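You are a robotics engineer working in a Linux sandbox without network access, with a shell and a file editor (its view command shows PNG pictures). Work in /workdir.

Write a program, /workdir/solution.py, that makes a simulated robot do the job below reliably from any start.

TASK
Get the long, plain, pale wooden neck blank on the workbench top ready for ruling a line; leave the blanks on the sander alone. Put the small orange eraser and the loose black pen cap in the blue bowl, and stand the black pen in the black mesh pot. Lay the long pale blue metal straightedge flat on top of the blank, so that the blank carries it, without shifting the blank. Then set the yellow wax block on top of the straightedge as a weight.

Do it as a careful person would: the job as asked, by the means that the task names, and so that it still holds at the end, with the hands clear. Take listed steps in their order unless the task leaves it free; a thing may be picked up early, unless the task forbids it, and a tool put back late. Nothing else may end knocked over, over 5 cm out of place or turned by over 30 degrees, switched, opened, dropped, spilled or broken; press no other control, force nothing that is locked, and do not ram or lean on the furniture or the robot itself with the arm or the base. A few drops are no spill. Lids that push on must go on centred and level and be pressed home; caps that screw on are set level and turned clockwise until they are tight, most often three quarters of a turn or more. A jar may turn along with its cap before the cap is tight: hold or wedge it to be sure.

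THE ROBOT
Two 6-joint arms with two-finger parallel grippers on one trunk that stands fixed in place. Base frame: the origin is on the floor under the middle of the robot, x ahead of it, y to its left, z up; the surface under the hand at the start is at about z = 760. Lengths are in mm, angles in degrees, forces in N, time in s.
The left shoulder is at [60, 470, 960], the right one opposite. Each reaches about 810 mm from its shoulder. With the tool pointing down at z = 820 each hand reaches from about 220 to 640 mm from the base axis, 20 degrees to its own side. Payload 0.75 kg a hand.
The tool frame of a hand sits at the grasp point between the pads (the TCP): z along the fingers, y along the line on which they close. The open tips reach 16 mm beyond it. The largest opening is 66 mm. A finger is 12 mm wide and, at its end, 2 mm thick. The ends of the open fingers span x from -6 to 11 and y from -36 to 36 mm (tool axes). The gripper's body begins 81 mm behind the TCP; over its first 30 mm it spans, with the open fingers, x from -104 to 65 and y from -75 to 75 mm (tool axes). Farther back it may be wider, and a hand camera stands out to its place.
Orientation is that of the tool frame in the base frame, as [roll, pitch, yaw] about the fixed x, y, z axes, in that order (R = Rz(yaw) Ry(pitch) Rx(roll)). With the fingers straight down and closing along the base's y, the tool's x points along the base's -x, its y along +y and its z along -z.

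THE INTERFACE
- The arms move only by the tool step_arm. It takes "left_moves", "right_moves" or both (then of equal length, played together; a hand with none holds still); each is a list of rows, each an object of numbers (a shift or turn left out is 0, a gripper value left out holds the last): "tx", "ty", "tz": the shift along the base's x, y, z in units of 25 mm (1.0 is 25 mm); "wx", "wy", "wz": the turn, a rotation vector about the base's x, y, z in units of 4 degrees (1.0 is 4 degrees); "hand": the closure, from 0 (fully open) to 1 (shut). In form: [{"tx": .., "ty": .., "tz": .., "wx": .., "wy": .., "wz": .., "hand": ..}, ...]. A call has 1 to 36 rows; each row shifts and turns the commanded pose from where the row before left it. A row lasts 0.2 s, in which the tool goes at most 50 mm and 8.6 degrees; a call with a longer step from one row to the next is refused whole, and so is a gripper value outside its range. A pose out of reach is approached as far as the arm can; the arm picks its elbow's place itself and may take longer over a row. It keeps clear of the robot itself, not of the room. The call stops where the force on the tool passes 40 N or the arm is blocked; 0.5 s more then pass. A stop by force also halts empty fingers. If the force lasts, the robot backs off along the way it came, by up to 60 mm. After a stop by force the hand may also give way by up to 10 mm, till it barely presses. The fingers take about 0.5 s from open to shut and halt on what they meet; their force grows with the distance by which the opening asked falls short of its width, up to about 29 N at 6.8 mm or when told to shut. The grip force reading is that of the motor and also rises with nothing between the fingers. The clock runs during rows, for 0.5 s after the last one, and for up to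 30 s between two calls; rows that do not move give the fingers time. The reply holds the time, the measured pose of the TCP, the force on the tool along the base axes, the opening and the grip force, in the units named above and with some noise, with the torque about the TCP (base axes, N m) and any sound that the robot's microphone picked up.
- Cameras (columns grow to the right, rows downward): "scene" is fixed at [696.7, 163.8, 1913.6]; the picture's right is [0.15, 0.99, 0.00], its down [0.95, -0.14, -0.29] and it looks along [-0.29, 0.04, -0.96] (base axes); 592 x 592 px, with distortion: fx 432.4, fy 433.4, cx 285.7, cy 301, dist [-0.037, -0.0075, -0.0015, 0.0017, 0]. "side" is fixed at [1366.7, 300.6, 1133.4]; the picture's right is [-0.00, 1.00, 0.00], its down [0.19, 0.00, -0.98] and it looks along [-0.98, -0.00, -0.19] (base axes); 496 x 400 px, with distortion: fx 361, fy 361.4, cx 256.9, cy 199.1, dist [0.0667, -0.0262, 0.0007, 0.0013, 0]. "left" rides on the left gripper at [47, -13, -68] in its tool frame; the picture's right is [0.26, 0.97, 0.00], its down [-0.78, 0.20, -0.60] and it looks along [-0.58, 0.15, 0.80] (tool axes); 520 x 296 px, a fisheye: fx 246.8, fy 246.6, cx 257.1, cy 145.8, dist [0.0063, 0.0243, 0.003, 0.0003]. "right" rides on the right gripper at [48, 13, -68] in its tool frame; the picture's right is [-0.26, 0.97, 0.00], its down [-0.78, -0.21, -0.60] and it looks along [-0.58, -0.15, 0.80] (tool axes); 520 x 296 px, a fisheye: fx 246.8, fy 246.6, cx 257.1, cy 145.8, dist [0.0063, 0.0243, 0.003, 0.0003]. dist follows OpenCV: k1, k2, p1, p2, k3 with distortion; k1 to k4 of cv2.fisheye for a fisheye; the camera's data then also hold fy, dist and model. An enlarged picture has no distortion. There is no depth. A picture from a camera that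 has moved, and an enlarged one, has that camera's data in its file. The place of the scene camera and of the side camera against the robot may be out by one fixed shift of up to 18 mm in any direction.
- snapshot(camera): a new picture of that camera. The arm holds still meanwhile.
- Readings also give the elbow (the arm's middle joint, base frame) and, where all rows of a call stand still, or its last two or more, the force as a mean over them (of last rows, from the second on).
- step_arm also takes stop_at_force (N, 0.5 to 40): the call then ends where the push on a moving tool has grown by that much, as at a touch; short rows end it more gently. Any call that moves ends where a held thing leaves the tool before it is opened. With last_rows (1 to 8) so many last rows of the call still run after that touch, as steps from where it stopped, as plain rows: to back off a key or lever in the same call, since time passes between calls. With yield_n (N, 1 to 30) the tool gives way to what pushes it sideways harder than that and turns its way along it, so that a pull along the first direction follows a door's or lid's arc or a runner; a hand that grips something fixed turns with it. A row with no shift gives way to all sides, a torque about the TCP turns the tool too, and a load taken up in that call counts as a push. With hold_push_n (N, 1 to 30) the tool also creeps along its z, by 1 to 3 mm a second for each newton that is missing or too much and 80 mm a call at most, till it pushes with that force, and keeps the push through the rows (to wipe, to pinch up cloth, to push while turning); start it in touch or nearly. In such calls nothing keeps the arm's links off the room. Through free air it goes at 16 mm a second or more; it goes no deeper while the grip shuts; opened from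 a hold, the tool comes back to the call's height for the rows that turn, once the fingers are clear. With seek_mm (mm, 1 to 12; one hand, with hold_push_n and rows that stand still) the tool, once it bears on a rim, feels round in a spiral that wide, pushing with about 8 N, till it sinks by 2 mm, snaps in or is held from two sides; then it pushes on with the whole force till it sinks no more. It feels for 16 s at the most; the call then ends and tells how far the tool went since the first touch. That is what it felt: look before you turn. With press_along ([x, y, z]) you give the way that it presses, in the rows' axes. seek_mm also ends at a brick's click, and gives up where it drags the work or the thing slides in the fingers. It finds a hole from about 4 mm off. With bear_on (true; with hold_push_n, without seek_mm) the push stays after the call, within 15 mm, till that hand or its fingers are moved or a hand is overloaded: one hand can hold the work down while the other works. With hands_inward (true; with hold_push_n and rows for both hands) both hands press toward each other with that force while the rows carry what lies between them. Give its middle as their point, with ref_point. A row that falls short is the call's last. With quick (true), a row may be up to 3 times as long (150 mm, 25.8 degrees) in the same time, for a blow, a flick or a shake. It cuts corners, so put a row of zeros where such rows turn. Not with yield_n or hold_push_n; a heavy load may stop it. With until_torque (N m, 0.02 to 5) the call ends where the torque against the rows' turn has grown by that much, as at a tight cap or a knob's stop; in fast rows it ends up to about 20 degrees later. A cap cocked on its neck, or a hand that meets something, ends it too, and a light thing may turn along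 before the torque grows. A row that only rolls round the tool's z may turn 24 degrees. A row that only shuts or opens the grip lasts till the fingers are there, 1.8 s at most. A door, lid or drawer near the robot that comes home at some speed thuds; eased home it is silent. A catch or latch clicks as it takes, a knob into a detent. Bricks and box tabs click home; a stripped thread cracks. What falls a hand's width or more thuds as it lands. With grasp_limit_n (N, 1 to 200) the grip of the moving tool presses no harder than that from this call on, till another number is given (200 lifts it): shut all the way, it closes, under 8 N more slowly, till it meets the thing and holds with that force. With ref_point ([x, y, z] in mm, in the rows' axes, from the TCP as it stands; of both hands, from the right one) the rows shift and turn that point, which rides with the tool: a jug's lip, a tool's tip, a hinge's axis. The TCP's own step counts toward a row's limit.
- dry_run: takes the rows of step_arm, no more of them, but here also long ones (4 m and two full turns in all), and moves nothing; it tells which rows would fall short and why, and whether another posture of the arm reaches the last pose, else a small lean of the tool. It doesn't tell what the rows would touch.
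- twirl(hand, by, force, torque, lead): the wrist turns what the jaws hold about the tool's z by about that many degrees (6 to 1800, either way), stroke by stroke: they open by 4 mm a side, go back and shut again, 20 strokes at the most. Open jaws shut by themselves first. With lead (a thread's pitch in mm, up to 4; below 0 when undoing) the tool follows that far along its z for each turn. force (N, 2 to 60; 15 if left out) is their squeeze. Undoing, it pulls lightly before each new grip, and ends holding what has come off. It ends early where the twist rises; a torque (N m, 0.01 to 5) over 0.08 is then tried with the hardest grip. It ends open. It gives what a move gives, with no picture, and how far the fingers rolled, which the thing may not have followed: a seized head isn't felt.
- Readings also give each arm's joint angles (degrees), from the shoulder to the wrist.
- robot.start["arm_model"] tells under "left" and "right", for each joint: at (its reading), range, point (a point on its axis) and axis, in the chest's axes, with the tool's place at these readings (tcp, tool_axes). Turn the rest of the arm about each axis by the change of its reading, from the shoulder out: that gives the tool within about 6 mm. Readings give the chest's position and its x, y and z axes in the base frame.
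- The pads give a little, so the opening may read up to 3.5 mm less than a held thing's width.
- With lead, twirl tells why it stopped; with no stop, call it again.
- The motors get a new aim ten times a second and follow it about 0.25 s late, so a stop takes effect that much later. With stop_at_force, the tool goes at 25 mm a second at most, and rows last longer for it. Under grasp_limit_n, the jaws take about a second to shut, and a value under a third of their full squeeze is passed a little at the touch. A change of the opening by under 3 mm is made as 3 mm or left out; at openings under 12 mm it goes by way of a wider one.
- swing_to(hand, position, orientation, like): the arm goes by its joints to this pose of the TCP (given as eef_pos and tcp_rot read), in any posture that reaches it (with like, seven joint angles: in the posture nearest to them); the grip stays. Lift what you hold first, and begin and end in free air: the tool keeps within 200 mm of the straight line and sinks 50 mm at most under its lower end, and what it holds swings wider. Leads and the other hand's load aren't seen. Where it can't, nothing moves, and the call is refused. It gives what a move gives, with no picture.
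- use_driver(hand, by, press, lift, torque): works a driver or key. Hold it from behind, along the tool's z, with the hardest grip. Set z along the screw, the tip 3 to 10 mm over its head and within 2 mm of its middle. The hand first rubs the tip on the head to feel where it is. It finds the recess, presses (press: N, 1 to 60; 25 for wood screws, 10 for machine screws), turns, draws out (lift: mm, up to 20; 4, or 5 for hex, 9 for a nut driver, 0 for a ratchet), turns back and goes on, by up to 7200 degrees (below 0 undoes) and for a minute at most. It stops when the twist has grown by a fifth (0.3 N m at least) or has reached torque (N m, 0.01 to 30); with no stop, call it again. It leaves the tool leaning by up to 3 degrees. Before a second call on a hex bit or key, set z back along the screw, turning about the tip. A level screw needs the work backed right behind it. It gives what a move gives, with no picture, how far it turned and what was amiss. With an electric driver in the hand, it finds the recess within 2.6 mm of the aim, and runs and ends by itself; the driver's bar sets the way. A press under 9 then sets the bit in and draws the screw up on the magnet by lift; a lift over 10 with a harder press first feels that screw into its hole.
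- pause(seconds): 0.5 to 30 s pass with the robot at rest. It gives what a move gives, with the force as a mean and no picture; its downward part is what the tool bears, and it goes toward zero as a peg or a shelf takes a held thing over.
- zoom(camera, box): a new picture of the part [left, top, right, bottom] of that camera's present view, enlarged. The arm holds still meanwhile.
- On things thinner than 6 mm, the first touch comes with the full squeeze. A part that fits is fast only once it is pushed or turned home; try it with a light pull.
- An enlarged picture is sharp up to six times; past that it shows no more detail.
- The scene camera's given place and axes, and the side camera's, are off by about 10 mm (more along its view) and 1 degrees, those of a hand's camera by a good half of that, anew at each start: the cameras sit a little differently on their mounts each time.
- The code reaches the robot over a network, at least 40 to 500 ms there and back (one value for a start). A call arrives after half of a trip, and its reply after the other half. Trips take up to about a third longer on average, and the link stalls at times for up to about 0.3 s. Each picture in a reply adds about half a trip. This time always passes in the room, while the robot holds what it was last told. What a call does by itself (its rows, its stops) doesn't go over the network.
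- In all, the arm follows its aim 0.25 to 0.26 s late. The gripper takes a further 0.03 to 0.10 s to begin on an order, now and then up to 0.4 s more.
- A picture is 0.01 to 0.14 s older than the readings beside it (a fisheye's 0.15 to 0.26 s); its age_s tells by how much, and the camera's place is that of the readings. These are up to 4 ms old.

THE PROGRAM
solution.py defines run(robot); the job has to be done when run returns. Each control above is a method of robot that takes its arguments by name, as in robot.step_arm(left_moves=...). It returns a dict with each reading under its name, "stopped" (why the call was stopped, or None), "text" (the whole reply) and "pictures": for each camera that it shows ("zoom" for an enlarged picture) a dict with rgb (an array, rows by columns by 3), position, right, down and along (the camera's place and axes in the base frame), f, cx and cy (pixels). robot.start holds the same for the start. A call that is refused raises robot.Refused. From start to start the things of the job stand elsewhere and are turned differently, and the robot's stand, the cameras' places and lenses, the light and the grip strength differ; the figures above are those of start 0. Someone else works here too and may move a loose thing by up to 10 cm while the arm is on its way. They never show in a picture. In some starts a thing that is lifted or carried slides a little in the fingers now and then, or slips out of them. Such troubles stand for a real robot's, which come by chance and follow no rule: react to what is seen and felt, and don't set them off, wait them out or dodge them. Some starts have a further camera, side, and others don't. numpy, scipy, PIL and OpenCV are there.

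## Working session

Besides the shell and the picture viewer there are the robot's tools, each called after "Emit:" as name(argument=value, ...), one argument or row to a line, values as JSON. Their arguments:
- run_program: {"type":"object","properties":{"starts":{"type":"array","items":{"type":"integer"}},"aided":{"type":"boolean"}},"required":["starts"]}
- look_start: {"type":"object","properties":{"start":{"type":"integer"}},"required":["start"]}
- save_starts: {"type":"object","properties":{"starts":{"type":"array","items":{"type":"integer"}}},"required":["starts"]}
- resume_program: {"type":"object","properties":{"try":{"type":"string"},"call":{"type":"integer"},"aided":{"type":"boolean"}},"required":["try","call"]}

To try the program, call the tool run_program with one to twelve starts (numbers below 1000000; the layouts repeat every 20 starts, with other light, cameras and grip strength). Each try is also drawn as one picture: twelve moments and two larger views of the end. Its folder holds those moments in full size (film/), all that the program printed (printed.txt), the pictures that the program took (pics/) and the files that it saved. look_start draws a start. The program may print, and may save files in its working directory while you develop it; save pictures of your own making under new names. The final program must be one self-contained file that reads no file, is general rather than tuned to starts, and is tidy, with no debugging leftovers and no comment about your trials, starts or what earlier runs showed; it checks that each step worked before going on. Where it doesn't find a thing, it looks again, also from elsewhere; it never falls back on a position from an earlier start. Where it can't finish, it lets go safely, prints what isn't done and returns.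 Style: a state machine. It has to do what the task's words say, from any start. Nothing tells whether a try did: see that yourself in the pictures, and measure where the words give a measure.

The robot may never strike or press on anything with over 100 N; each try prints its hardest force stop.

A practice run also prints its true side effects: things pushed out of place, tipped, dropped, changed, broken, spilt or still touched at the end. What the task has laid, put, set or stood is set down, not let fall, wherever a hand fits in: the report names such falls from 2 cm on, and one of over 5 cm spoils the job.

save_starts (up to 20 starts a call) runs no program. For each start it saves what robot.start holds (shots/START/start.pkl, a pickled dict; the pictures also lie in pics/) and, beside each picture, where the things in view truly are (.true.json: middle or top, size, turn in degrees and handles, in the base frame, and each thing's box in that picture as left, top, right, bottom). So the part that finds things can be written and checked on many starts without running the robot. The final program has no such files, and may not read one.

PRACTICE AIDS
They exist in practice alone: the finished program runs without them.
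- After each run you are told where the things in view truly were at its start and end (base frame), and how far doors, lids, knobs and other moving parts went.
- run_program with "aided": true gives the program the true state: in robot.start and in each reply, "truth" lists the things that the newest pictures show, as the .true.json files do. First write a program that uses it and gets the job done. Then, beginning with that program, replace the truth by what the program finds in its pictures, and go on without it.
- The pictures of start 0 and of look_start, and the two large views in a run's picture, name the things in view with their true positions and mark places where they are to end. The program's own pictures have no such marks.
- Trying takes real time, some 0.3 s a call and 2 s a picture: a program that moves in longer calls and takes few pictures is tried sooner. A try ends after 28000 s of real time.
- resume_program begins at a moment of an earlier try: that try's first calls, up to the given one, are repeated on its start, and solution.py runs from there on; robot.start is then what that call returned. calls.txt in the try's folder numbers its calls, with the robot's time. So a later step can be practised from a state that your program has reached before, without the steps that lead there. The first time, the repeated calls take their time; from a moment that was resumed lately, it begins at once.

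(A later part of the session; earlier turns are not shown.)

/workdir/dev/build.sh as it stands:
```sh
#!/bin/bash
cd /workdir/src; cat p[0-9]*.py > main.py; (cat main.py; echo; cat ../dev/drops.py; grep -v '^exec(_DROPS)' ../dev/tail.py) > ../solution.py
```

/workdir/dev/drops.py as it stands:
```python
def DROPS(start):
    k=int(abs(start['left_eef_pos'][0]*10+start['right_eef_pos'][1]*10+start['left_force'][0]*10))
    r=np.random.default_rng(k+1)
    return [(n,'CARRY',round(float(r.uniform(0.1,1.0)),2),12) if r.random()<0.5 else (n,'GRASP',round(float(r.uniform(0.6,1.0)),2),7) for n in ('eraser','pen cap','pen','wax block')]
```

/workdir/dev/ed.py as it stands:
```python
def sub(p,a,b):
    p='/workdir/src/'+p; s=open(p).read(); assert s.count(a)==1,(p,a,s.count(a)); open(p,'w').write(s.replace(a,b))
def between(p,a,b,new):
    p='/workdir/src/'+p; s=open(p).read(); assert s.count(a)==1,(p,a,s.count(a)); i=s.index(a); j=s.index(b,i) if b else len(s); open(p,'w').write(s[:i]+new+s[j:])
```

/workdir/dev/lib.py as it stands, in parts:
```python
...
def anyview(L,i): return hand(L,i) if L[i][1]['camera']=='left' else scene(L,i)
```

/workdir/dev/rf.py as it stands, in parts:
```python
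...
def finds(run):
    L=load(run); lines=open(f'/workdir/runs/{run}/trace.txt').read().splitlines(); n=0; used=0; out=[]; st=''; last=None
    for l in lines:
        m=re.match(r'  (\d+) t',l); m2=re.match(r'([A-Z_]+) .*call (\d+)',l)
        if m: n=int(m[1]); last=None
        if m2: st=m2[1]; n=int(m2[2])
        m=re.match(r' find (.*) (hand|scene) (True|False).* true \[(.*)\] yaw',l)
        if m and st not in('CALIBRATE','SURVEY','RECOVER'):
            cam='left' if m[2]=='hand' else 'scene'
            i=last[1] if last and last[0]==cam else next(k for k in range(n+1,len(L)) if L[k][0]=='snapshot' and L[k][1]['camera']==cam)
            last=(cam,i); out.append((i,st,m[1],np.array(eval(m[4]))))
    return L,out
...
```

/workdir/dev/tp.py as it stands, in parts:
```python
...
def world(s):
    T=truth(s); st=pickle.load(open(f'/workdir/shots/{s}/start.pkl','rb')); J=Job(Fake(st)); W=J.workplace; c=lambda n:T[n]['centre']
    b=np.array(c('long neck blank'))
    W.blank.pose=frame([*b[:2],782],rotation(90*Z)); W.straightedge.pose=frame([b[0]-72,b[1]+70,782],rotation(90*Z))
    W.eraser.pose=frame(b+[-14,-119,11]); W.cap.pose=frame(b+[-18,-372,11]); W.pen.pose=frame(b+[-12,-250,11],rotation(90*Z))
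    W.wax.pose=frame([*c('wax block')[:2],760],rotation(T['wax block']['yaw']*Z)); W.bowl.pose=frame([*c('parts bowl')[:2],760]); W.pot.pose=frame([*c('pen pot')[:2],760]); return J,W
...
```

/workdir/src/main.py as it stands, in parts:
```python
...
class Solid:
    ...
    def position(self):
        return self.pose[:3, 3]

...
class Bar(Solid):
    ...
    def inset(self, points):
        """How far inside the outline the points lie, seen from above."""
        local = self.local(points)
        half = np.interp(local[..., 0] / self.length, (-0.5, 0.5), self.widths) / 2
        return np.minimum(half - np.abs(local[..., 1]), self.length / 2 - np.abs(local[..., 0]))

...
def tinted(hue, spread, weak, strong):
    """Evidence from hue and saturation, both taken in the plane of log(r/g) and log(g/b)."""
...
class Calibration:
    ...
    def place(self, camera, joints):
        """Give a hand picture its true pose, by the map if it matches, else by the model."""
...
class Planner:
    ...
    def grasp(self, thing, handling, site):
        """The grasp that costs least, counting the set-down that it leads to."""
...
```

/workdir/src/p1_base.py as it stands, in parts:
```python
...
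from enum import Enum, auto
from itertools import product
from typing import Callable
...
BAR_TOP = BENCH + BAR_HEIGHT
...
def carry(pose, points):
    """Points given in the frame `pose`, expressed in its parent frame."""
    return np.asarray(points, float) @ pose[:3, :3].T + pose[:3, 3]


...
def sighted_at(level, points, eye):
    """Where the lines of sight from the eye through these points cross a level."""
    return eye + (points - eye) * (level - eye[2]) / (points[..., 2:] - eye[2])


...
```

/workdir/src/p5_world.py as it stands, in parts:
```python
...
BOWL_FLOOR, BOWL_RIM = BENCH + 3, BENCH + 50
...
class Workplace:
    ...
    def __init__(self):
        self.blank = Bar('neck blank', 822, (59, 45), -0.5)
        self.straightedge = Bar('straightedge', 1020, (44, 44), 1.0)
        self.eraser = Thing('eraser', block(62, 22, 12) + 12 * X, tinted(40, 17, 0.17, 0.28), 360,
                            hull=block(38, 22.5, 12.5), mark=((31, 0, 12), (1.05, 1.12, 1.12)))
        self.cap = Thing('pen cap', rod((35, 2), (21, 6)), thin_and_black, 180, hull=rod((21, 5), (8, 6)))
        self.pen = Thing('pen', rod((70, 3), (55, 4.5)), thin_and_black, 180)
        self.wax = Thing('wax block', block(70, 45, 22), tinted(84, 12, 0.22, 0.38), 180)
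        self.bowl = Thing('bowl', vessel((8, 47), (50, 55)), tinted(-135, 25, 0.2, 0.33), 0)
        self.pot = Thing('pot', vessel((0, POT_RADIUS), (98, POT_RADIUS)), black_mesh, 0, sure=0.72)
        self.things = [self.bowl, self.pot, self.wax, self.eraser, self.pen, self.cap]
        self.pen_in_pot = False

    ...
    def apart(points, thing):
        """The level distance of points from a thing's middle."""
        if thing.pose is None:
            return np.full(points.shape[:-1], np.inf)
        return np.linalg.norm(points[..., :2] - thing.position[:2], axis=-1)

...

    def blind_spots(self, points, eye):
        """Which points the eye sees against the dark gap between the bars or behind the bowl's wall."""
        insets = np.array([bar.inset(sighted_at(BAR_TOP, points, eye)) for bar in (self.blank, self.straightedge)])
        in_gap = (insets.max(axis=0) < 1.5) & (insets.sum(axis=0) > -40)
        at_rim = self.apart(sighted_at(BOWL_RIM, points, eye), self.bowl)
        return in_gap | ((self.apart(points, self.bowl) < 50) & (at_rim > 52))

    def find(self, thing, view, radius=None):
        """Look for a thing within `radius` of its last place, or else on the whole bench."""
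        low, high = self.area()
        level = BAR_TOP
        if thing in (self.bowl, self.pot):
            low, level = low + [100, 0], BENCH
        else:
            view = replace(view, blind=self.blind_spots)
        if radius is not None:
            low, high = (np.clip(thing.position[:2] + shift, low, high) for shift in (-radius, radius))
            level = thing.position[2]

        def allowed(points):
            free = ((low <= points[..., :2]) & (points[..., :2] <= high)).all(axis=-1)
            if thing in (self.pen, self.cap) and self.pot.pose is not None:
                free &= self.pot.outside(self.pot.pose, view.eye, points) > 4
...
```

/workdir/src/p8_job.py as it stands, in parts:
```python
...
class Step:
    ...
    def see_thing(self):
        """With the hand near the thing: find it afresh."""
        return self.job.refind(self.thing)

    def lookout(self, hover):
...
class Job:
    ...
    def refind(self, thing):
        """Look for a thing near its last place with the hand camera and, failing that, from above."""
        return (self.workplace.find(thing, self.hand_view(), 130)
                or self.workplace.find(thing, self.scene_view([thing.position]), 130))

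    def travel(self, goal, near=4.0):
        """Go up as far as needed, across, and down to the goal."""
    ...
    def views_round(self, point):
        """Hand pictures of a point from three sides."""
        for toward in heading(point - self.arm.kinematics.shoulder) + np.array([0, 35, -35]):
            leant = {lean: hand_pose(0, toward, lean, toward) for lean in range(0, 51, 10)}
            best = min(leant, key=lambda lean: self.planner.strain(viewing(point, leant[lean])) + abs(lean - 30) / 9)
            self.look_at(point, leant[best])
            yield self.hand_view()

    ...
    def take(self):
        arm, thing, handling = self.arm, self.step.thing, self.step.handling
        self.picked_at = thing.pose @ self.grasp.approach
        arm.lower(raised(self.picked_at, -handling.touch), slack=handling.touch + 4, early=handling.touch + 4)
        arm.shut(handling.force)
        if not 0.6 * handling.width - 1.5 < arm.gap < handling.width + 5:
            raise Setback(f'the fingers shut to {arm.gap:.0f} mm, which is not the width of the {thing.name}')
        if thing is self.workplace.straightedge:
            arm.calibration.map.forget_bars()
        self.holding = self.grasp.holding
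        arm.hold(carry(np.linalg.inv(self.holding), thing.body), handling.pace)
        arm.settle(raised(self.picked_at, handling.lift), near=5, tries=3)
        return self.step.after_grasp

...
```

View /workdir/view/a.png

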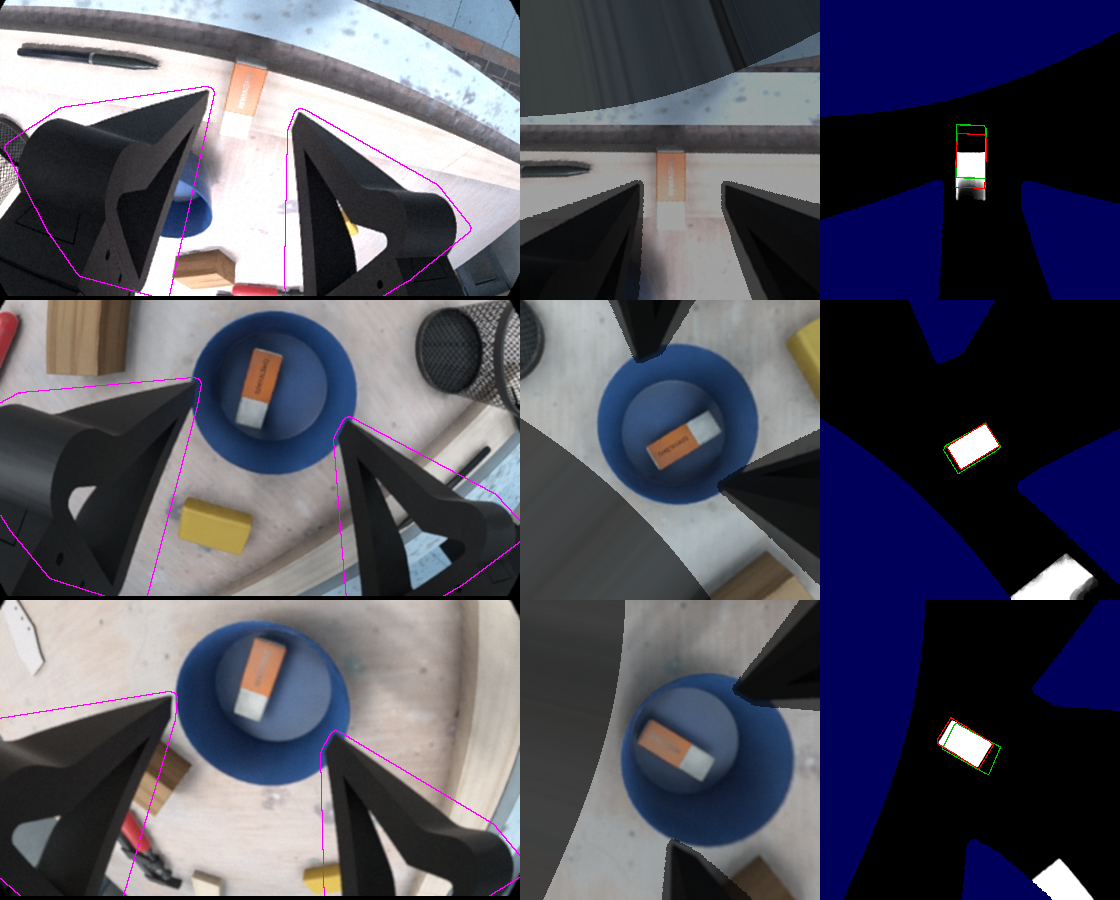

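```bash
cd /workdir/dev; cat > e_.py <<'EOF'
from ed import *
P='p5_world.py'
sub(P,"tinted(40, 17, 0.17, 0.28)","tinted(37, 21, 0.17, 0.28)")
sub(P,"mark=((31, 0, 12), (1.05, 1.12, 1.12)))","mark=((31, 0, 12), (1.05, 1.12, 1.12)), sure=0.66)")
between(P,"    def blind_spots(self, points, eye):","    def find(self",'''    def blind_spots(self, thing, points, eye):
        """Where the eye would miss the thing: behind the bowl's wall or, if black, against the gap."""
        at_rim = self.apart(sighted_at(BOWL_RIM, points, eye), self.bowl)
        behind_wall = (self.apart(points, self.bowl) < 50) & (at_rim > 52)
        insets = np.array([bar.inset(sighted_at(BAR_TOP, points, eye)) for bar in (self.blank, self.straightedge)])
        in_gap = (insets.max(axis=0) < 1.5) & (insets.sum(axis=0) > -40)
        return behind_wall | (in_gap & (thing.evidence is thin_and_black))

''')
sub(P,"blind=self.blind_spots)","blind=partial(self.blind_spots, thing))")
sub('p1_base.py',"from itertools import product","from functools import partial\nfrom itertools import product")
EOF
python3 e_.py; ./build.sh
cat > a_.py <<'EOF'
from rf import *
import glob,os
R=[]
for run in sorted(os.path.basename(p) for p in glob.glob('../runs/01[1-4]*'))[int(sys.argv[1])::2]:
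    L,F=finds(run); jobs=[(i,130) for i,st,name,tr in F if name=='eraser']
    sv=[i for i,(n,k,r,_) in enumerate(L) if n=='snapshot' and i>10 and i+3<len(L) and L[i+3][0]=='zoom' and L[i+1][0]=='zoom']
    jobs+=[(i,None) for i in (sv[:1]+sv[-1:])]
    for i,rad in jobs:
        arm,W,v=anyview(L,i); t=W.eraser; p0=t.pose
        if p0 is None: continue
        W.find(t,v,rad); f=sorted(W.dbg,key=lambda f:-f[0]) or [(0,t.pose)]; b=f[0][1]
        other=max([q for q,p in f if np.linalg.norm(p[:2,3]-b[:2,3])>25],default=0)
        tr=[{x['name']:x for x in L[k][2].get('truth') or []} for k in range(i,i+2)]; tr={**tr[0],**tr[1]}; e=0
        if 'eraser' in tr and 'long neck blank' in tr and b[2,3]>780: e=np.linalg.norm(carry(b,12*X)[:2]-W.blank.position[:2]-np.subtract(tr['eraser']['centre'],tr['long neck blank']['centre'])[:2])
        R.append((round(float(f[0][0]),2),round(float(other),2),round(float(e),1),run[2:].replace('_start','_')+f':{i}'))
r=R;print(len(r),'mean',np.mean([x[0] for x in r]).round(2),'\n low',[(x[0],x[3]) for x in sorted(r)[:7]],'\n other',[(x[1],x[3]) for x in sorted(r,key=lambda x:-x[1])[:4]],'\n err',[(x[2],x[3]) for x in sorted(r,key=lambda x:-x[2])[:6]])
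EOF
python3 a_.py 0 > o1.txt & python3 a_.py 1 > o3.txt; wait; cat o1.txt o3.txt
```

```text
68 mean 0.95 
 low [(0.15, '4_17:76'), (0.15, '4_17:106'), (0.15, '4_17:91'), (0.17, '1_24:59'), (0.72, '4_17:34'), (0.8, '4_17:31'), (0.82, '4_17:348')] 
 other [(0.61, '3_8:80'), (0.47, '1_24:56'), (0.46, '1_24:65'), (0.45, '1_24:144')] 
 err [(45.0, '1_22:32'), (2.9, '1_26:31'), (2.7, '4_17:91'), (2.7, '4_17:106'), (2.5, '1_24:31'), (2.5, '2_4:31')]
56 mean 0.98 
 low [(0.63, '3_12:337'), (0.73, '3_12:62'), (0.76, '3_12:46'), (0.83, '3_12:67'), (0.86, '3_12:82'), (0.88, '3_12:53'), (0.9, '3_12:58')] 
 other [(0.76, '3_12:118'), (0.56, '1_25:58'), (0.45, '3_12:46'), (0.45, '3_12:337')] 
 err [(6.2, '3_12:86'), (4.8, '1_25:31'), (4.4, '4_14:46'), (4.2, '1_28:31'), (3.9, '4_14:32'), (3.9, '4_14:53')]
```

```bash
cd /workdir/dev; cat > e_.py <<'EOF'
from ed import *
sub('p5_world.py',"tinted(37, 21, 0.17, 0.28)","tinted(37, 21, 0.15, 0.25)")
P='p8_job.py'
sub(P,'''        """With the hand near the thing: find it afresh."""
        return self.job.refind(self.thing)
''','''        """With the hand near the thing: find it afresh, if need be from other sides."""
        other_views = self.job.views_round(self.thing.position)
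        return self.job.refind(self.thing) or any(self.place.find(self.thing, view, 130) for view in other_views)
''')
sub(P,'''        self.picked_at = thing.pose @ self.grasp.approach
''','''        self.travel(thing.pose @ self.grasp.lookout, near=30)
        self.picked_at = thing.pose @ self.grasp.approach
''')
EOF
python3 e_.py; cp drops.py drops_small.py; printf 'def DROPS(start):\n    return []\n' > drops.py; ./build.sh; grep -E '^ find eraser|^!!' ../runs/011_start22/trace.txt | head -5 | sed -E 's/ +/ /g' | cut -c1-150
```

```text
 find eraser scene True q[0.89 0.89 0.89 0.87] [333.2 256.4 782. ] yaw -0.20 true [348.0, 261.0, 788.0] yaw 0.0 tilt 0 z[782.0, 794.0]
 find eraser hand True q[1.04 1.03 1.03 1.03] [333.7 257.2 782. ] yaw -0.20 true [348.0, 261.0, 788.0] yaw 0.0 tilt 0 z[782.0, 794.0]
 find eraser hand True q[0.67 0.66 0.65 0.65] [515.5 235.6 763. ] yaw -29.21 true [526.0, 235.0, 770.0] yaw -33.0 tilt 0 z[764.0, 776.0]
!! GRASP: the hand met something 22 mm above where it was going
 find eraser scene True q[1.04 1.04 1.04 1.04] [516.5 237.8 763. ] yaw -32.47 true [526.0, 235.0, 770.0] yaw -33.0 tilt 0 z[764.0, 776.0]
```

Emit:
run_program(
  starts=[19,20,21,27,29,32,33,34,35,36,37,38],
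  aided=true,
)

```text
start 19: the program ran to its end; ended at 450 s after 198 calls; force stops 0; side effects: none; picture: runs/015_start19/film.png
truly, at the start (base frame, mm): eraser middle [398.0, 211.0, 788.0], turned 0.0 degrees; parts bowl middle [524.0, 160.0, 785.0], turned -23.0 degrees; pen cap middle [394.0, -42.0, 787.0], turned -87.0 degrees; ballpoint pen middle [388.0, 80.0, 786.0], turned 1.0 degrees; pen pot middle [544.0, -70.0, 809.0], turned -158.0 degrees; straightedge middle [328.0, 400.0, 771.0], turned -90.0 degrees; long neck blank middle [400.0, 330.0, 771.0], turned -90.0 degrees; wax block middle [567.0, 408.0, 771.0], turned -80.0 degrees; tracking knob middle [281.0, -357.0, 995.0], turned to -0.0 degrees (shut -270.0, open 270.0); shaped neck middle [491.0, -289.0, 1085.0], turned -4.0 degrees; rough neck blank middle [491.0, -292.0, 1045.0], turned -4.0 degrees; idler roller middle [267.0, -273.0, 995.0], slid to 0.0 (shut 0.0, open 6.0); disc table middle [632.0, -430.0, 976.0], turned to 0.0 degrees (shut 0.0, open 45.0); belt tension lever middle [497.0, -213.0, 997.0], turned to 0.0 degrees (shut 0.0, open 60.0); sanding disc middle [640.0, -307.0, 995.0], turned to -0.0 degrees (shut 0.0, open 360.0); sander switch middle [350.0, -291.0, 796.0], turned to -0.0 degrees (shut 0.0, open 50.0)
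truly, at the end (base frame, mm): eraser middle [525.0, 146.0, 770.0], turned 0.0 degrees; parts bowl middle [526.0, 166.0, 785.0], turned -26.0 degrees; pen cap middle [540.0, 180.0, 769.0], turned -117.0 degrees; ballpoint pen middle [531.0, -54.0, 831.0], turned 166.0 degrees; pen pot middle [544.0, -70.0, 809.0], turned -158.0 degrees; straightedge middle [403.0, 401.0, 793.0], turned -90.0 degrees; long neck blank middle [400.0, 330.0, 771.0], turned -90.0 degrees; wax block middle [406.0, 367.0, 815.0], turned -90.0 degrees; tracking knob middle [281.0, -357.0, 995.0], turned to -0.0 degrees (shut -270.0, open 270.0); shaped neck middle [491.0, -289.0, 1085.0], turned -4.0 degrees; rough neck blank middle [491.0, -292.0, 1045.0], turned -4.0 degrees; idler roller middle [267.0, -273.0, 995.0], slid to 0.0 (shut 0.0, open 6.0); disc table middle [632.0, -430.0, 976.0], turned to 0.0 degrees (shut 0.0, open 45.0); belt tension lever middle [497.0, -213.0, 997.0], turned to 0.0 degrees (shut 0.0, open 60.0); sanding disc middle [640.0, -307.0, 995.0], turned to -0.0 degrees (shut 0.0, open 360.0); sander switch middle [350.0, -291.0, 796.0], turned to -0.0 degrees (shut 0.0, open 50.0)
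truly, parts that move: tracking knob turns from -270 (shut) to 270 (open) degrees: -0 at the start, -0 to -0 on the way, -0 at the end; idler roller slides from 0 (shut) to 6 (open) mm: 0 at the start, 0 to 0 on the way, 0 at the end; disc table turns from 0 (shut) to 45 (open) degrees: 0 at the start, 0 to 0 on the way, 0 at the end; belt tension lever turns from 0 (shut) to 60 (open) degrees: 0 at the start, 0 to 0 on the way, 0 at the end; sanding disc turns from 0 (shut) to 360 (open) degrees: -0 at the start, -0 to -0 on the way, -0 at the end; sander switch turns from 0 (shut) to 50 (open) degrees: -0 at the start, -0 to -0 on the way, -0 at the end; motor pulley turns from 0 (shut) to 360 (open) degrees: -0 at the start, -0 to -0 on the way, -0 at the end; bar clamp screw turns from -1800 (shut) to 1710 (open) degrees: 0 at the start, 0 to 0 on the way, 0 at the end
solution.py:92: RuntimeWarning: invalid value encountered in matmul
  share = np.clip((points - start) @ line / (line @ line), 0, 1)
SET_DOWN: a move was stopped: stopped in row 7 (left hand): the held thing left the tool; the commanded pose is now the measured one
All steps are done.

start 20: the program ran to its end; ended at 536 s after 210 calls; force stops 0; side effects: none; picture: runs/015_start20/film.png
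truly, at the start (base frame, mm): eraser middle [398.0, 211.0, 788.0], turned 0.0 degrees; parts bowl middle [583.0, 211.0, 785.0], turned -76.0 degrees; pen cap middle [394.0, -42.0, 787.0], turned -87.0 degrees; ballpoint pen middle [388.0, 80.0, 786.0], turned 1.0 degrees; pen pot middle [536.0, -94.0, 809.0], turned 142.0 degrees; straightedge middle [328.0, 400.0, 771.0], turned -90.0 degrees; long neck blank middle [400.0, 330.0, 771.0], turned -90.0 degrees; wax block middle [612.0, 339.0, 771.0], turned -106.0 degrees; idler roller middle [266.0, -273.0, 995.0], slid to 0.0 (shut 0.0, open 6.0); belt tension lever middle [497.0, -213.0, 997.0], turned to 0.0 degrees (shut 0.0, open 60.0); sander cord middle [333.0, -149.0, 754.0]; shaped neck middle [491.0, -289.0, 1085.0], turned -4.0 degrees; motor pulley middle [496.0, -209.0, 853.0], turned to -0.0 degrees (shut 0.0, open 360.0); rough neck blank middle [491.0, -292.0, 1045.0], turned -4.0 degrees; tracking knob middle [281.0, -357.0, 995.0], turned to -0.0 degrees (shut -270.0, open 270.0); sander switch middle [350.0, -291.0, 796.0], turned to -0.0 degrees (shut 0.0, open 50.0)
truly, at the end (base frame, mm): eraser middle [575.0, 196.0, 770.0], turned -20.0 degrees; parts bowl middle [583.0, 210.0, 785.0], turned -77.0 degrees; pen cap middle [603.0, 218.0, 770.0], turned -150.0 degrees; ballpoint pen middle [517.0, -79.0, 832.0], turned 139.0 degrees; pen pot middle [536.0, -94.0, 809.0], turned 142.0 degrees; straightedge middle [402.0, 400.0, 793.0], turned -90.0 degrees; long neck blank middle [400.0, 330.0, 771.0], turned -90.0 degrees; wax block middle [407.0, 365.0, 815.0], turned 91.0 degrees; idler roller middle [266.0, -273.0, 995.0], slid to 0.0 (shut 0.0, open 6.0); tracking knob middle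 [281.0, -357.0, 995.0], turned to -0.0 degrees (shut -270.0, open 270.0); shaped neck middle [491.0, -289.0, 1085.0], turned -4.0 degrees; belt tension lever middle [497.0, -213.0, 997.0], turned to 0.0 degrees (shut 0.0, open 60.0); rough neck blank middle [491.0, -292.0, 1045.0], turned -4.0 degrees; sander cord middle [333.0, -149.0, 754.0]
truly, parts that move: idler roller slides from 0 (shut) to 6 (open) mm: 0 at the start, 0 to 0 on the way, 0 at the end; belt tension lever turns from 0 (shut) to 60 (open) degrees: 0 at the start, 0 to 0 on the way, 0 at the end; motor pulley turns from 0 (shut) to 360 (open) degrees: -0 at the start, -0 to -0 on the way, -0 at the end; tracking knob turns from -270 (shut) to 270 (open) degrees: -0 at the start, -0 to -0 on the way, -0 at the end; sander switch turns from 0 (shut) to 50 (open) degrees: -0 at the start, -0 to -0 on the way, -0 at the end; bar clamp pad slides from -20 (shut) to 19 (open) mm: 0 at the start, 0 to 0 on the way, 0 at the end; bar clamp screw turns from -1800 (shut) to 1710 (open) degrees: 0 at the start, 0 to 0 on the way, 0 at the end; bar clamp jaw slides from -29 (shut) to 133 (open) mm: 0 at the start, 0 to 0 on the way, 0 at the end
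solution.py:92: RuntimeWarning: invalid value encountered in matmul
  share = np.clip((points - start) @ line / (line @ line), 0, 1)
All steps are done.

start 21: the program ran to its end; ended at 429 s after 199 calls; force stops 0; side effects: none; picture: runs/015_start21/film.png
truly, at the start (base frame, mm): eraser middle [398.0, 211.0, 788.0], turned 0.0 degrees; parts bowl middle [571.0, 189.0, 785.0], turned 169.0 degrees; pen cap middle [394.0, -42.0, 787.0], turned -87.0 degrees; ballpoint pen middle [388.0, 80.0, 786.0], turned 1.0 degrees; pen pot middle [505.0, -45.0, 809.0], turned 106.0 degrees; straightedge middle [328.0, 400.0, 771.0], turned -90.0 degrees; long neck blank middle [400.0, 330.0, 771.0], turned -90.0 degrees; wax block middle [495.0, 369.0, 771.0], turned -127.0 degrees; tracking knob middle [281.0, -357.0, 995.0], turned to -0.0 degrees (shut -270.0, open 270.0); shaped neck middle [491.0, -289.0, 1085.0], turned -4.0 degrees; rough neck blank middle [491.0, -292.0, 1045.0], turned -4.0 degrees; idler roller middle [267.0, -273.0, 995.0], slid to 0.0 (shut 0.0, open 6.0); disc table middle [632.0, -430.0, 976.0], turned to 0.0 degrees (shut 0.0, open 45.0); belt tension lever middle [497.0, -213.0, 997.0], turned to 0.0 degrees (shut 0.0, open 60.0); sanding disc middle [640.0, -307.0, 995.0], turned to -0.0 degrees (shut 0.0, open 360.0); sander switch middle [350.0, -291.0, 796.0], turned to -0.0 degrees (shut 0.0, open 50.0)
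truly, at the end (base frame, mm): eraser middle [563.0, 174.0, 770.0], turned -24.0 degrees; parts bowl middle [571.0, 189.0, 785.0], turned 169.0 degrees; pen cap middle [589.0, 191.0, 772.0], turned -155.0 degrees; ballpoint pen middle [502.0, -47.0, 834.0], turned 177.0 degrees; pen pot middle [505.0, -45.0, 809.0], turned 106.0 degrees; straightedge middle [398.0, 402.0, 793.0], turned -90.0 degrees; long neck blank middle [400.0, 330.0, 771.0], turned -90.0 degrees; wax block middle [404.0, 371.0, 815.0], turned 90.0 degrees; tracking knob middle [281.0, -357.0, 995.0], turned to -0.0 degrees (shut -270.0, open 270.0); shaped neck middle [491.0, -289.0, 1085.0], turned -4.0 degrees; rough neck blank middle [491.0, -292.0, 1045.0], turned -4.0 degrees; idler roller middle [267.0, -273.0, 995.0], slid to 0.0 (shut 0.0, open 6.0); disc table middle [632.0, -430.0, 976.0], turned to 0.0 degrees (shut 0.0, open 45.0); belt tension lever middle [497.0, -213.0, 997.0], turned to 0.0 degrees (shut 0.0, open 60.0); sanding disc middle [640.0, -307.0, 995.0], turned to -0.0 degrees (shut 0.0, open 360.0); sander switch middle [350.0, -291.0, 796.0], turned to -0.0 degrees (shut 0.0, open 50.0)
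truly, parts that move: tracking knob turns from -270 (shut) to 270 (open) degrees: -0 at the start, -0 to -0 on the way, -0 at the end; idler roller slides from 0 (shut) to 6 (open) mm: 0 at the start, 0 to 0 on the way, 0 at the end; disc table turns from 0 (shut) to 45 (open) degrees: 0 at the start, 0 to 0 on the way, 0 at the end; belt tension lever turns from 0 (shut) to 60 (open) degrees: 0 at the start, 0 to 0 on the way, 0 at the end; sanding disc turns from 0 (shut) to 360 (open) degrees: -0 at the start, -0 to -0 on the way, -0 at the end; sander switch turns from 0 (shut) to 50 (open) degrees: -0 at the start, -0 to -0 on the way, -0 at the end; motor pulley turns from 0 (shut) to 360 (open) degrees: -0 at the start, -0 to -0 on the way, -0 at the end
solution.py:92: RuntimeWarning: invalid value encountered in matmul
  share = np.clip((points - start) @ line / (line @ line), 0, 1)
All steps are done.

start 27: the program ran to its end; ended at 487 s after 209 calls; force stops 0; side effects: none; picture: runs/015_start27/film.png
truly, at the start (base frame, mm): eraser middle [398.0, 211.0, 788.0], turned 0.0 degrees; parts bowl middle [559.0, 107.0, 785.0], turned 86.0 degrees; pen cap middle [394.0, -42.0, 787.0], turned -87.0 degrees; ballpoint pen middle [388.0, 80.0, 786.0], turned 1.0 degrees; pen pot middle [495.0, -47.0, 809.0], turned 114.0 degrees; straightedge middle [328.0, 400.0, 771.0], turned -90.0 degrees; long neck blank middle [400.0, 330.0, 771.0], turned -90.0 degrees; wax block middle [607.0, 259.0, 771.0], turned 110.0 degrees; idler roller middle [267.0, -273.0, 995.0], slid to 0.0 (shut 0.0, open 6.0); belt tension lever middle [497.0, -213.0, 997.0], turned to 0.0 degrees (shut 0.0, open 60.0); sander cord middle [333.0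, -149.0, 754.0]; shaped neck middle [491.0, -289.0, 1085.0], turned -4.0 degrees; motor pulley middle [496.0, -209.0, 853.0], turned to -0.0 degrees (shut 0.0, open 360.0); rough neck blank middle [491.0, -292.0, 1045.0], turned -4.0 degrees; sander plug middle [300.0, -130.0, 685.0], turned -90.0 degrees; sander switch middle [350.0, -291.0, 796.0], turned to -0.0 degrees (shut 0.0, open 50.0)
truly, at the end (base frame, mm): eraser middle [565.0, 112.0, 770.0], turned 131.0 degrees; parts bowl middle [556.0, 108.0, 785.0], turned 85.0 degrees; pen cap middle [544.0, 91.0, 769.0], turned 72.0 degrees; ballpoint pen middle [499.0, -43.0, 834.0], turned 177.0 degrees; pen pot middle [495.0, -47.0, 809.0], turned 114.0 degrees; straightedge middle [402.0, 400.0, 793.0], turned -90.0 degrees; long neck blank middle [400.0, 330.0, 771.0], turned -90.0 degrees; wax block middle [403.0, 364.0, 815.0], turned 90.0 degrees; idler roller middle [267.0, -273.0, 995.0], slid to 0.0 (shut 0.0, open 6.0); shaped neck middle [491.0, -289.0, 1085.0], turned -4.0 degrees; belt tension lever middle [497.0, -213.0, 997.0], turned to 0.0 degrees (shut 0.0, open 60.0); rough neck blank middle [491.0, -292.0, 1045.0], turned -4.0 degrees; sander cord middle [333.0, -149.0, 754.0]
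truly, parts that move: idler roller slides from 0 (shut) to 6 (open) mm: 0 at the start, 0 to 0 on the way, 0 at the end; belt tension lever turns from 0 (shut) to 60 (open) degrees: 0 at the start, 0 to 0 on the way, 0 at the end; motor pulley turns from 0 (shut) to 360 (open) degrees: -0 at the start, -0 to -0 on the way, -0 at the end; sander switch turns from 0 (shut) to 50 (open) degrees: -0 at the start, -0 to -0 on the way, -0 at the end; bar clamp screw turns from -1800 (shut) to 1710 (open) degrees: 0 at the start, 0 to 0 on the way, 0 at the end; bar clamp pad slides from -20 (shut) to 19 (open) mm: 0 at the start, 0 to 0 on the way, 0 at the end; bar clamp jaw slides from -29 (shut) to 133 (open) mm: 0 at the start, 0 to 0 on the way, 0 at the end; sanding disc turns from 0 (shut) to 360 (open) degrees: -0 at the start, -0 to -0 on the way, -0 at the end
solution.py:92: RuntimeWarning: invalid value encountered in matmul
  share = np.clip((points - start) @ line / (line @ line), 0, 1)
All steps are done.

start 29: the program ran to its end; ended at 481 s after 223 calls; force stops 0; side effects: none; picture: runs/015_start29/film.png
truly, at the start (base frame, mm): eraser middle [398.0, 211.0, 788.0], turned 0.0 degrees; parts bowl middle [576.0, 92.0, 785.0], turned -51.0 degrees; pen cap middle [394.0, -42.0, 787.0], turned -87.0 degrees; ballpoint pen middle [388.0, 80.0, 786.0], turned 1.0 degrees; pen pot middle [531.0, -56.0, 809.0], turned -153.0 degrees; straightedge middle [328.0, 400.0, 771.0], turned -90.0 degrees; long neck blank middle [400.0, 330.0, 771.0], turned -90.0 degrees; wax block middle [556.0, 287.0, 771.0], turned -20.0 degrees; idler roller middle [266.0, -273.0, 995.0], slid to 0.0 (shut 0.0, open 6.0); belt tension lever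 middle [497.0, -213.0, 997.0], turned to 0.0 degrees (shut 0.0, open 60.0); sander cord middle [333.0, -149.0, 754.0]; shaped neck middle [491.0, -289.0, 1085.0], turned -4.0 degrees; motor pulley middle [496.0, -209.0, 853.0], turned to -0.0 degrees (shut 0.0, open 360.0); rough neck blank middle [491.0, -292.0, 1045.0], turned -4.0 degrees; sander plug middle [300.0, -130.0, 685.0], turned -90.0 degrees; sander switch middle [350.0, -291.0, 796.0], turned to -0.0 degrees (shut 0.0, open 50.0)
truly, at the end (base frame, mm): eraser middle [576.0, 110.0, 770.0], turned 133.0 degrees; parts bowl middle [569.0, 98.0, 785.0], turned -55.0 degrees; pen cap middle [554.0, 91.0, 769.0], turned 59.0 degrees; ballpoint pen middle [535.0, -59.0, 834.0], turned 178.0 degrees; pen pot middle [531.0, -56.0, 809.0], turned -153.0 degrees; straightedge middle [401.0, 399.0, 793.0], turned -90.0 degrees; long neck blank middle [400.0, 330.0, 771.0], turned -90.0 degrees; wax block middle [402.0, 361.0, 815.0], turned -90.0 degrees; idler roller middle [266.0, -273.0, 995.0], slid to 0.0 (shut 0.0, open 6.0); shaped neck middle [491.0, -289.0, 1085.0], turned -4.0 degrees; belt tension lever middle [497.0, -213.0, 997.0], turned to 0.0 degrees (shut 0.0, open 60.0); rough neck blank middle [491.0, -292.0, 1045.0], turned -4.0 degrees
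truly, parts that move: idler roller slides from 0 (shut) to 6 (open) mm: 0 at the start, 0 to 0 on the way, 0 at the end; belt tension lever turns from 0 (shut) to 60 (open) degrees: 0 at the start, 0 to 0 on the way, 0 at the end; motor pulley turns from 0 (shut) to 360 (open) degrees: -0 at the start, -0 to -0 on the way, -0 at the end; sander switch turns from 0 (shut) to 50 (open) degrees: -0 at the start, -0 to -0 on the way, -0 at the end; bar clamp screw turns from -1800 (shut) to 1710 (open) degrees: 0 at the start, 0 to 0 on the way, 0 at the end; bar clamp pad slides from -20 (shut) to 19 (open) mm: 0 at the start, 0 to 0 on the way, 0 at the end; bar clamp jaw slides from -29 (shut) to 133 (open) mm: 0 at the start, 0 to 0 on the way, 0 at the end; sanding disc turns from 0 (shut) to 360 (open) degrees: -0 at the start, -0 to -0 on the way, -0 at the end
solution.py:92: RuntimeWarning: invalid value encountered in matmul
  share = np.clip((points - start) @ line / (line @ line), 0, 1)
GRASP: a move was stopped: stopped in row 5 (left hand): the held thing left the tool; the commanded pose is now the measured one
All steps are done.

start 32: the program ran to its end; ended at 454 s after 213 calls; force stops 0; side effects: none; picture: runs/015_start32/film.png
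truly, at the start (base frame, mm): eraser middle [398.0, 211.0, 788.0], turned 0.0 degrees; parts bowl middle [578.0, 169.0, 785.0], turned -73.0 degrees; pen cap middle [394.0, -42.0, 787.0], turned -87.0 degrees; ballpoint pen middle [388.0, 80.0, 786.0], turned 1.0 degrees; pen pot middle [506.0, -91.0, 809.0], turned -17.0 degrees; straightedge middle [328.0, 400.0, 771.0], turned -90.0 degrees; long neck blank middle [400.0, 330.0, 771.0], turned -90.0 degrees; wax block middle [546.0, 425.0, 771.0], turned -162.0 degrees; idler roller middle [266.0, -273.0, 995.0], slid to 0.0 (shut 0.0, open 6.0); belt tension lever middle [497.0, -213.0, 997.0], turned to 0.0 degrees (shut 0.0, open 60.0); sander cord middle [333.0, -149.0, 754.0]; shaped neck middle [491.0, -289.0, 1085.0], turned -4.0 degrees; motor pulley middle [496.0, -209.0, 853.0], turned to -0.0 degrees (shut 0.0, open 360.0); rough neck blank middle [491.0, -292.0, 1045.0], turned -4.0 degrees; sander plug middle [300.0, -130.0, 685.0], turned -90.0 degrees; sander switch middle [350.0, -291.0, 796.0], turned to -0.0 degrees (shut 0.0, open 50.0)
truly, at the end (base frame, mm): eraser middle [589.0, 169.0, 770.0], turned 101.0 degrees; parts bowl middle [577.0, 169.0, 785.0], turned -74.0 degrees; pen cap middle [565.0, 161.0, 770.0], turned -165.0 degrees; ballpoint pen middle [508.0, -91.0, 834.0], turned 173.0 degrees; pen pot middle [506.0, -91.0, 809.0], turned -17.0 degrees; straightedge middle [401.0, 400.0, 793.0], turned -90.0 degrees; long neck blank middle [400.0, 330.0, 771.0], turned -90.0 degrees; wax block middle [404.0, 359.0, 815.0], turned 90.0 degrees; idler roller middle [266.0, -273.0, 995.0], slid to 0.0 (shut 0.0, open 6.0); shaped neck middle [491.0, -289.0, 1085.0], turned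 -4.0 degrees; belt tension lever middle [497.0, -213.0, 997.0], turned to 0.0 degrees (shut 0.0, open 60.0); rough neck blank middle [491.0, -292.0, 1045.0], turned -4.0 degrees; sander cord middle [333.0, -149.0, 754.0]
truly, parts that move: idler roller slides from 0 (shut) to 6 (open) mm: 0 at the start, 0 to 0 on the way, 0 at the end; belt tension lever turns from 0 (shut) to 60 (open) degrees: 0 at the start, 0 to 0 on the way, 0 at the end; motor pulley turns from 0 (shut) to 360 (open) degrees: -0 at the start, -0 to -0 on the way, -0 at the end; sander switch turns from 0 (shut) to 50 (open) degrees: -0 at the start, -0 to -0 on the way, -0 at the end; bar clamp screw turns from -1800 (shut) to 1710 (open) degrees: 0 at the start, 0 to 0 on the way, 0 at the end; bar clamp pad slides from -20 (shut) to 19 (open) mm: 0 at the start, 0 to 0 on the way, 0 at the end; bar clamp jaw slides from -29 (shut) to 133 (open) mm: 0 at the start, 0 to 0 on the way, 0 at the end; sanding disc turns from 0 (shut) to 360 (open) degrees: -0 at the start, -0 to -0 on the way, -0 at the end
solution.py:92: RuntimeWarning: invalid value encountered in matmul
  share = np.clip((points - start) @ line / (line @ line), 0, 1)
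CHECK: the pen cap is not seen where it was set down
All steps are done.

start 33: the program ran to its end; ended at 413 s after 202 calls; force stops 0; side effects: none; picture: runs/015_start33/film.png
truly, at the start (base frame, mm): eraser middle [398.0, 211.0, 788.0], turned 0.0 degrees; parts bowl middle [535.0, 170.0, 785.0], turned -51.0 degrees; pen cap middle [394.0, -42.0, 787.0], turned -87.0 degrees; ballpoint pen middle [388.0, 80.0, 786.0], turned 1.0 degrees; pen pot middle [518.0, -15.0, 809.0], turned -54.0 degrees; straightedge middle [328.0, 400.0, 771.0], turned -90.0 degrees; long neck blank middle [400.0, 330.0, 771.0], turned -90.0 degrees; wax block middle [532.0, 434.0, 771.0], turned 12.0 degrees; idler roller middle [266.0, -273.0, 995.0], slid to 0.0 (shut 0.0, open 6.0); belt tension lever middle [497.0, -213.0, 997.0], turned to 0.0 degrees (shut 0.0, open 60.0); sander cord middle [333.0, -149.0, 754.0]; shaped neck middle [491.0, -289.0, 1085.0], turned -4.0 degrees; motor pulley middle [496.0, -209.0, 853.0], turned to -0.0 degrees (shut 0.0, open 360.0); rough neck blank middle [491.0, -292.0, 1045.0], turned -4.0 degrees; tracking knob middle [281.0, -357.0, 995.0], turned to -0.0 degrees (shut -270.0, open 270.0); sander plug middle [300.0, -130.0, 685.0], turned -90.0 degrees
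truly, at the end (base frame, mm): eraser middle [536.0, 153.0, 770.0], turned 8.0 degrees; parts bowl middle [537.0, 170.0, 785.0], turned -51.0 degrees; pen cap middle [547.0, 184.0, 769.0], turned -110.0 degrees; ballpoint pen middle [519.0, -18.0, 834.0], turned 178.0 degrees; pen pot middle [518.0, -15.0, 809.0], turned -54.0 degrees; straightedge middle [402.0, 398.0, 793.0], turned -90.0 degrees; long neck blank middle [400.0, 330.0, 771.0], turned -90.0 degrees; wax block middle [405.0, 364.0, 815.0], turned -90.0 degrees; idler roller middle [266.0, -273.0, 995.0], slid to 0.0 (shut 0.0, open 6.0); tracking knob middle [281.0, -357.0, 995.0], turned to -0.0 degrees (shut -270.0, open 270.0); shaped neck middle [491.0, -289.0, 1085.0], turned -4.0 degrees; belt tension lever middle [497.0, -213.0, 997.0], turned to 0.0 degrees (shut 0.0, open 60.0); rough neck blank middle [491.0, -292.0, 1045.0], turned -4.0 degrees; sander cord middle [333.0, -149.0, 754.0]
truly, parts that move: idler roller slides from 0 (shut) to 6 (open) mm: 0 at the start, 0 to 0 on the way, 0 at the end; belt tension lever turns from 0 (shut) to 60 (open) degrees: 0 at the start, 0 to 0 on the way, 0 at the end; motor pulley turns from 0 (shut) to 360 (open) degrees: -0 at the start, -0 to -0 on the way, -0 at the end; tracking knob turns from -270 (shut) to 270 (open) degrees: -0 at the start, -0 to -0 on the way, -0 at the end; bar clamp pad slides from -20 (shut) to 19 (open) mm: 0 at the start, 0 to 0 on the way, 0 at the end; bar clamp screw turns from -1800 (shut) to 1710 (open) degrees: 0 at the start, 0 to 0 on the way, 0 at the end; bar clamp jaw slides from -29 (shut) to 133 (open) mm: 0 at the start, 0 to 0 on the way, 0 at the end; sander switch turns from 0 (shut) to 50 (open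) degrees: -0 at the start, -0 to -0 on the way, -0 at the end
solution.py:92: RuntimeWarning: invalid value encountered in matmul
  share = np.clip((points - start) @ line / (line @ line), 0, 1)
All steps are done.

start 34: the program ran to its end; ended at 504 s after 205 calls; force stops 0; side effects: none; picture: runs/015_start34/film.png
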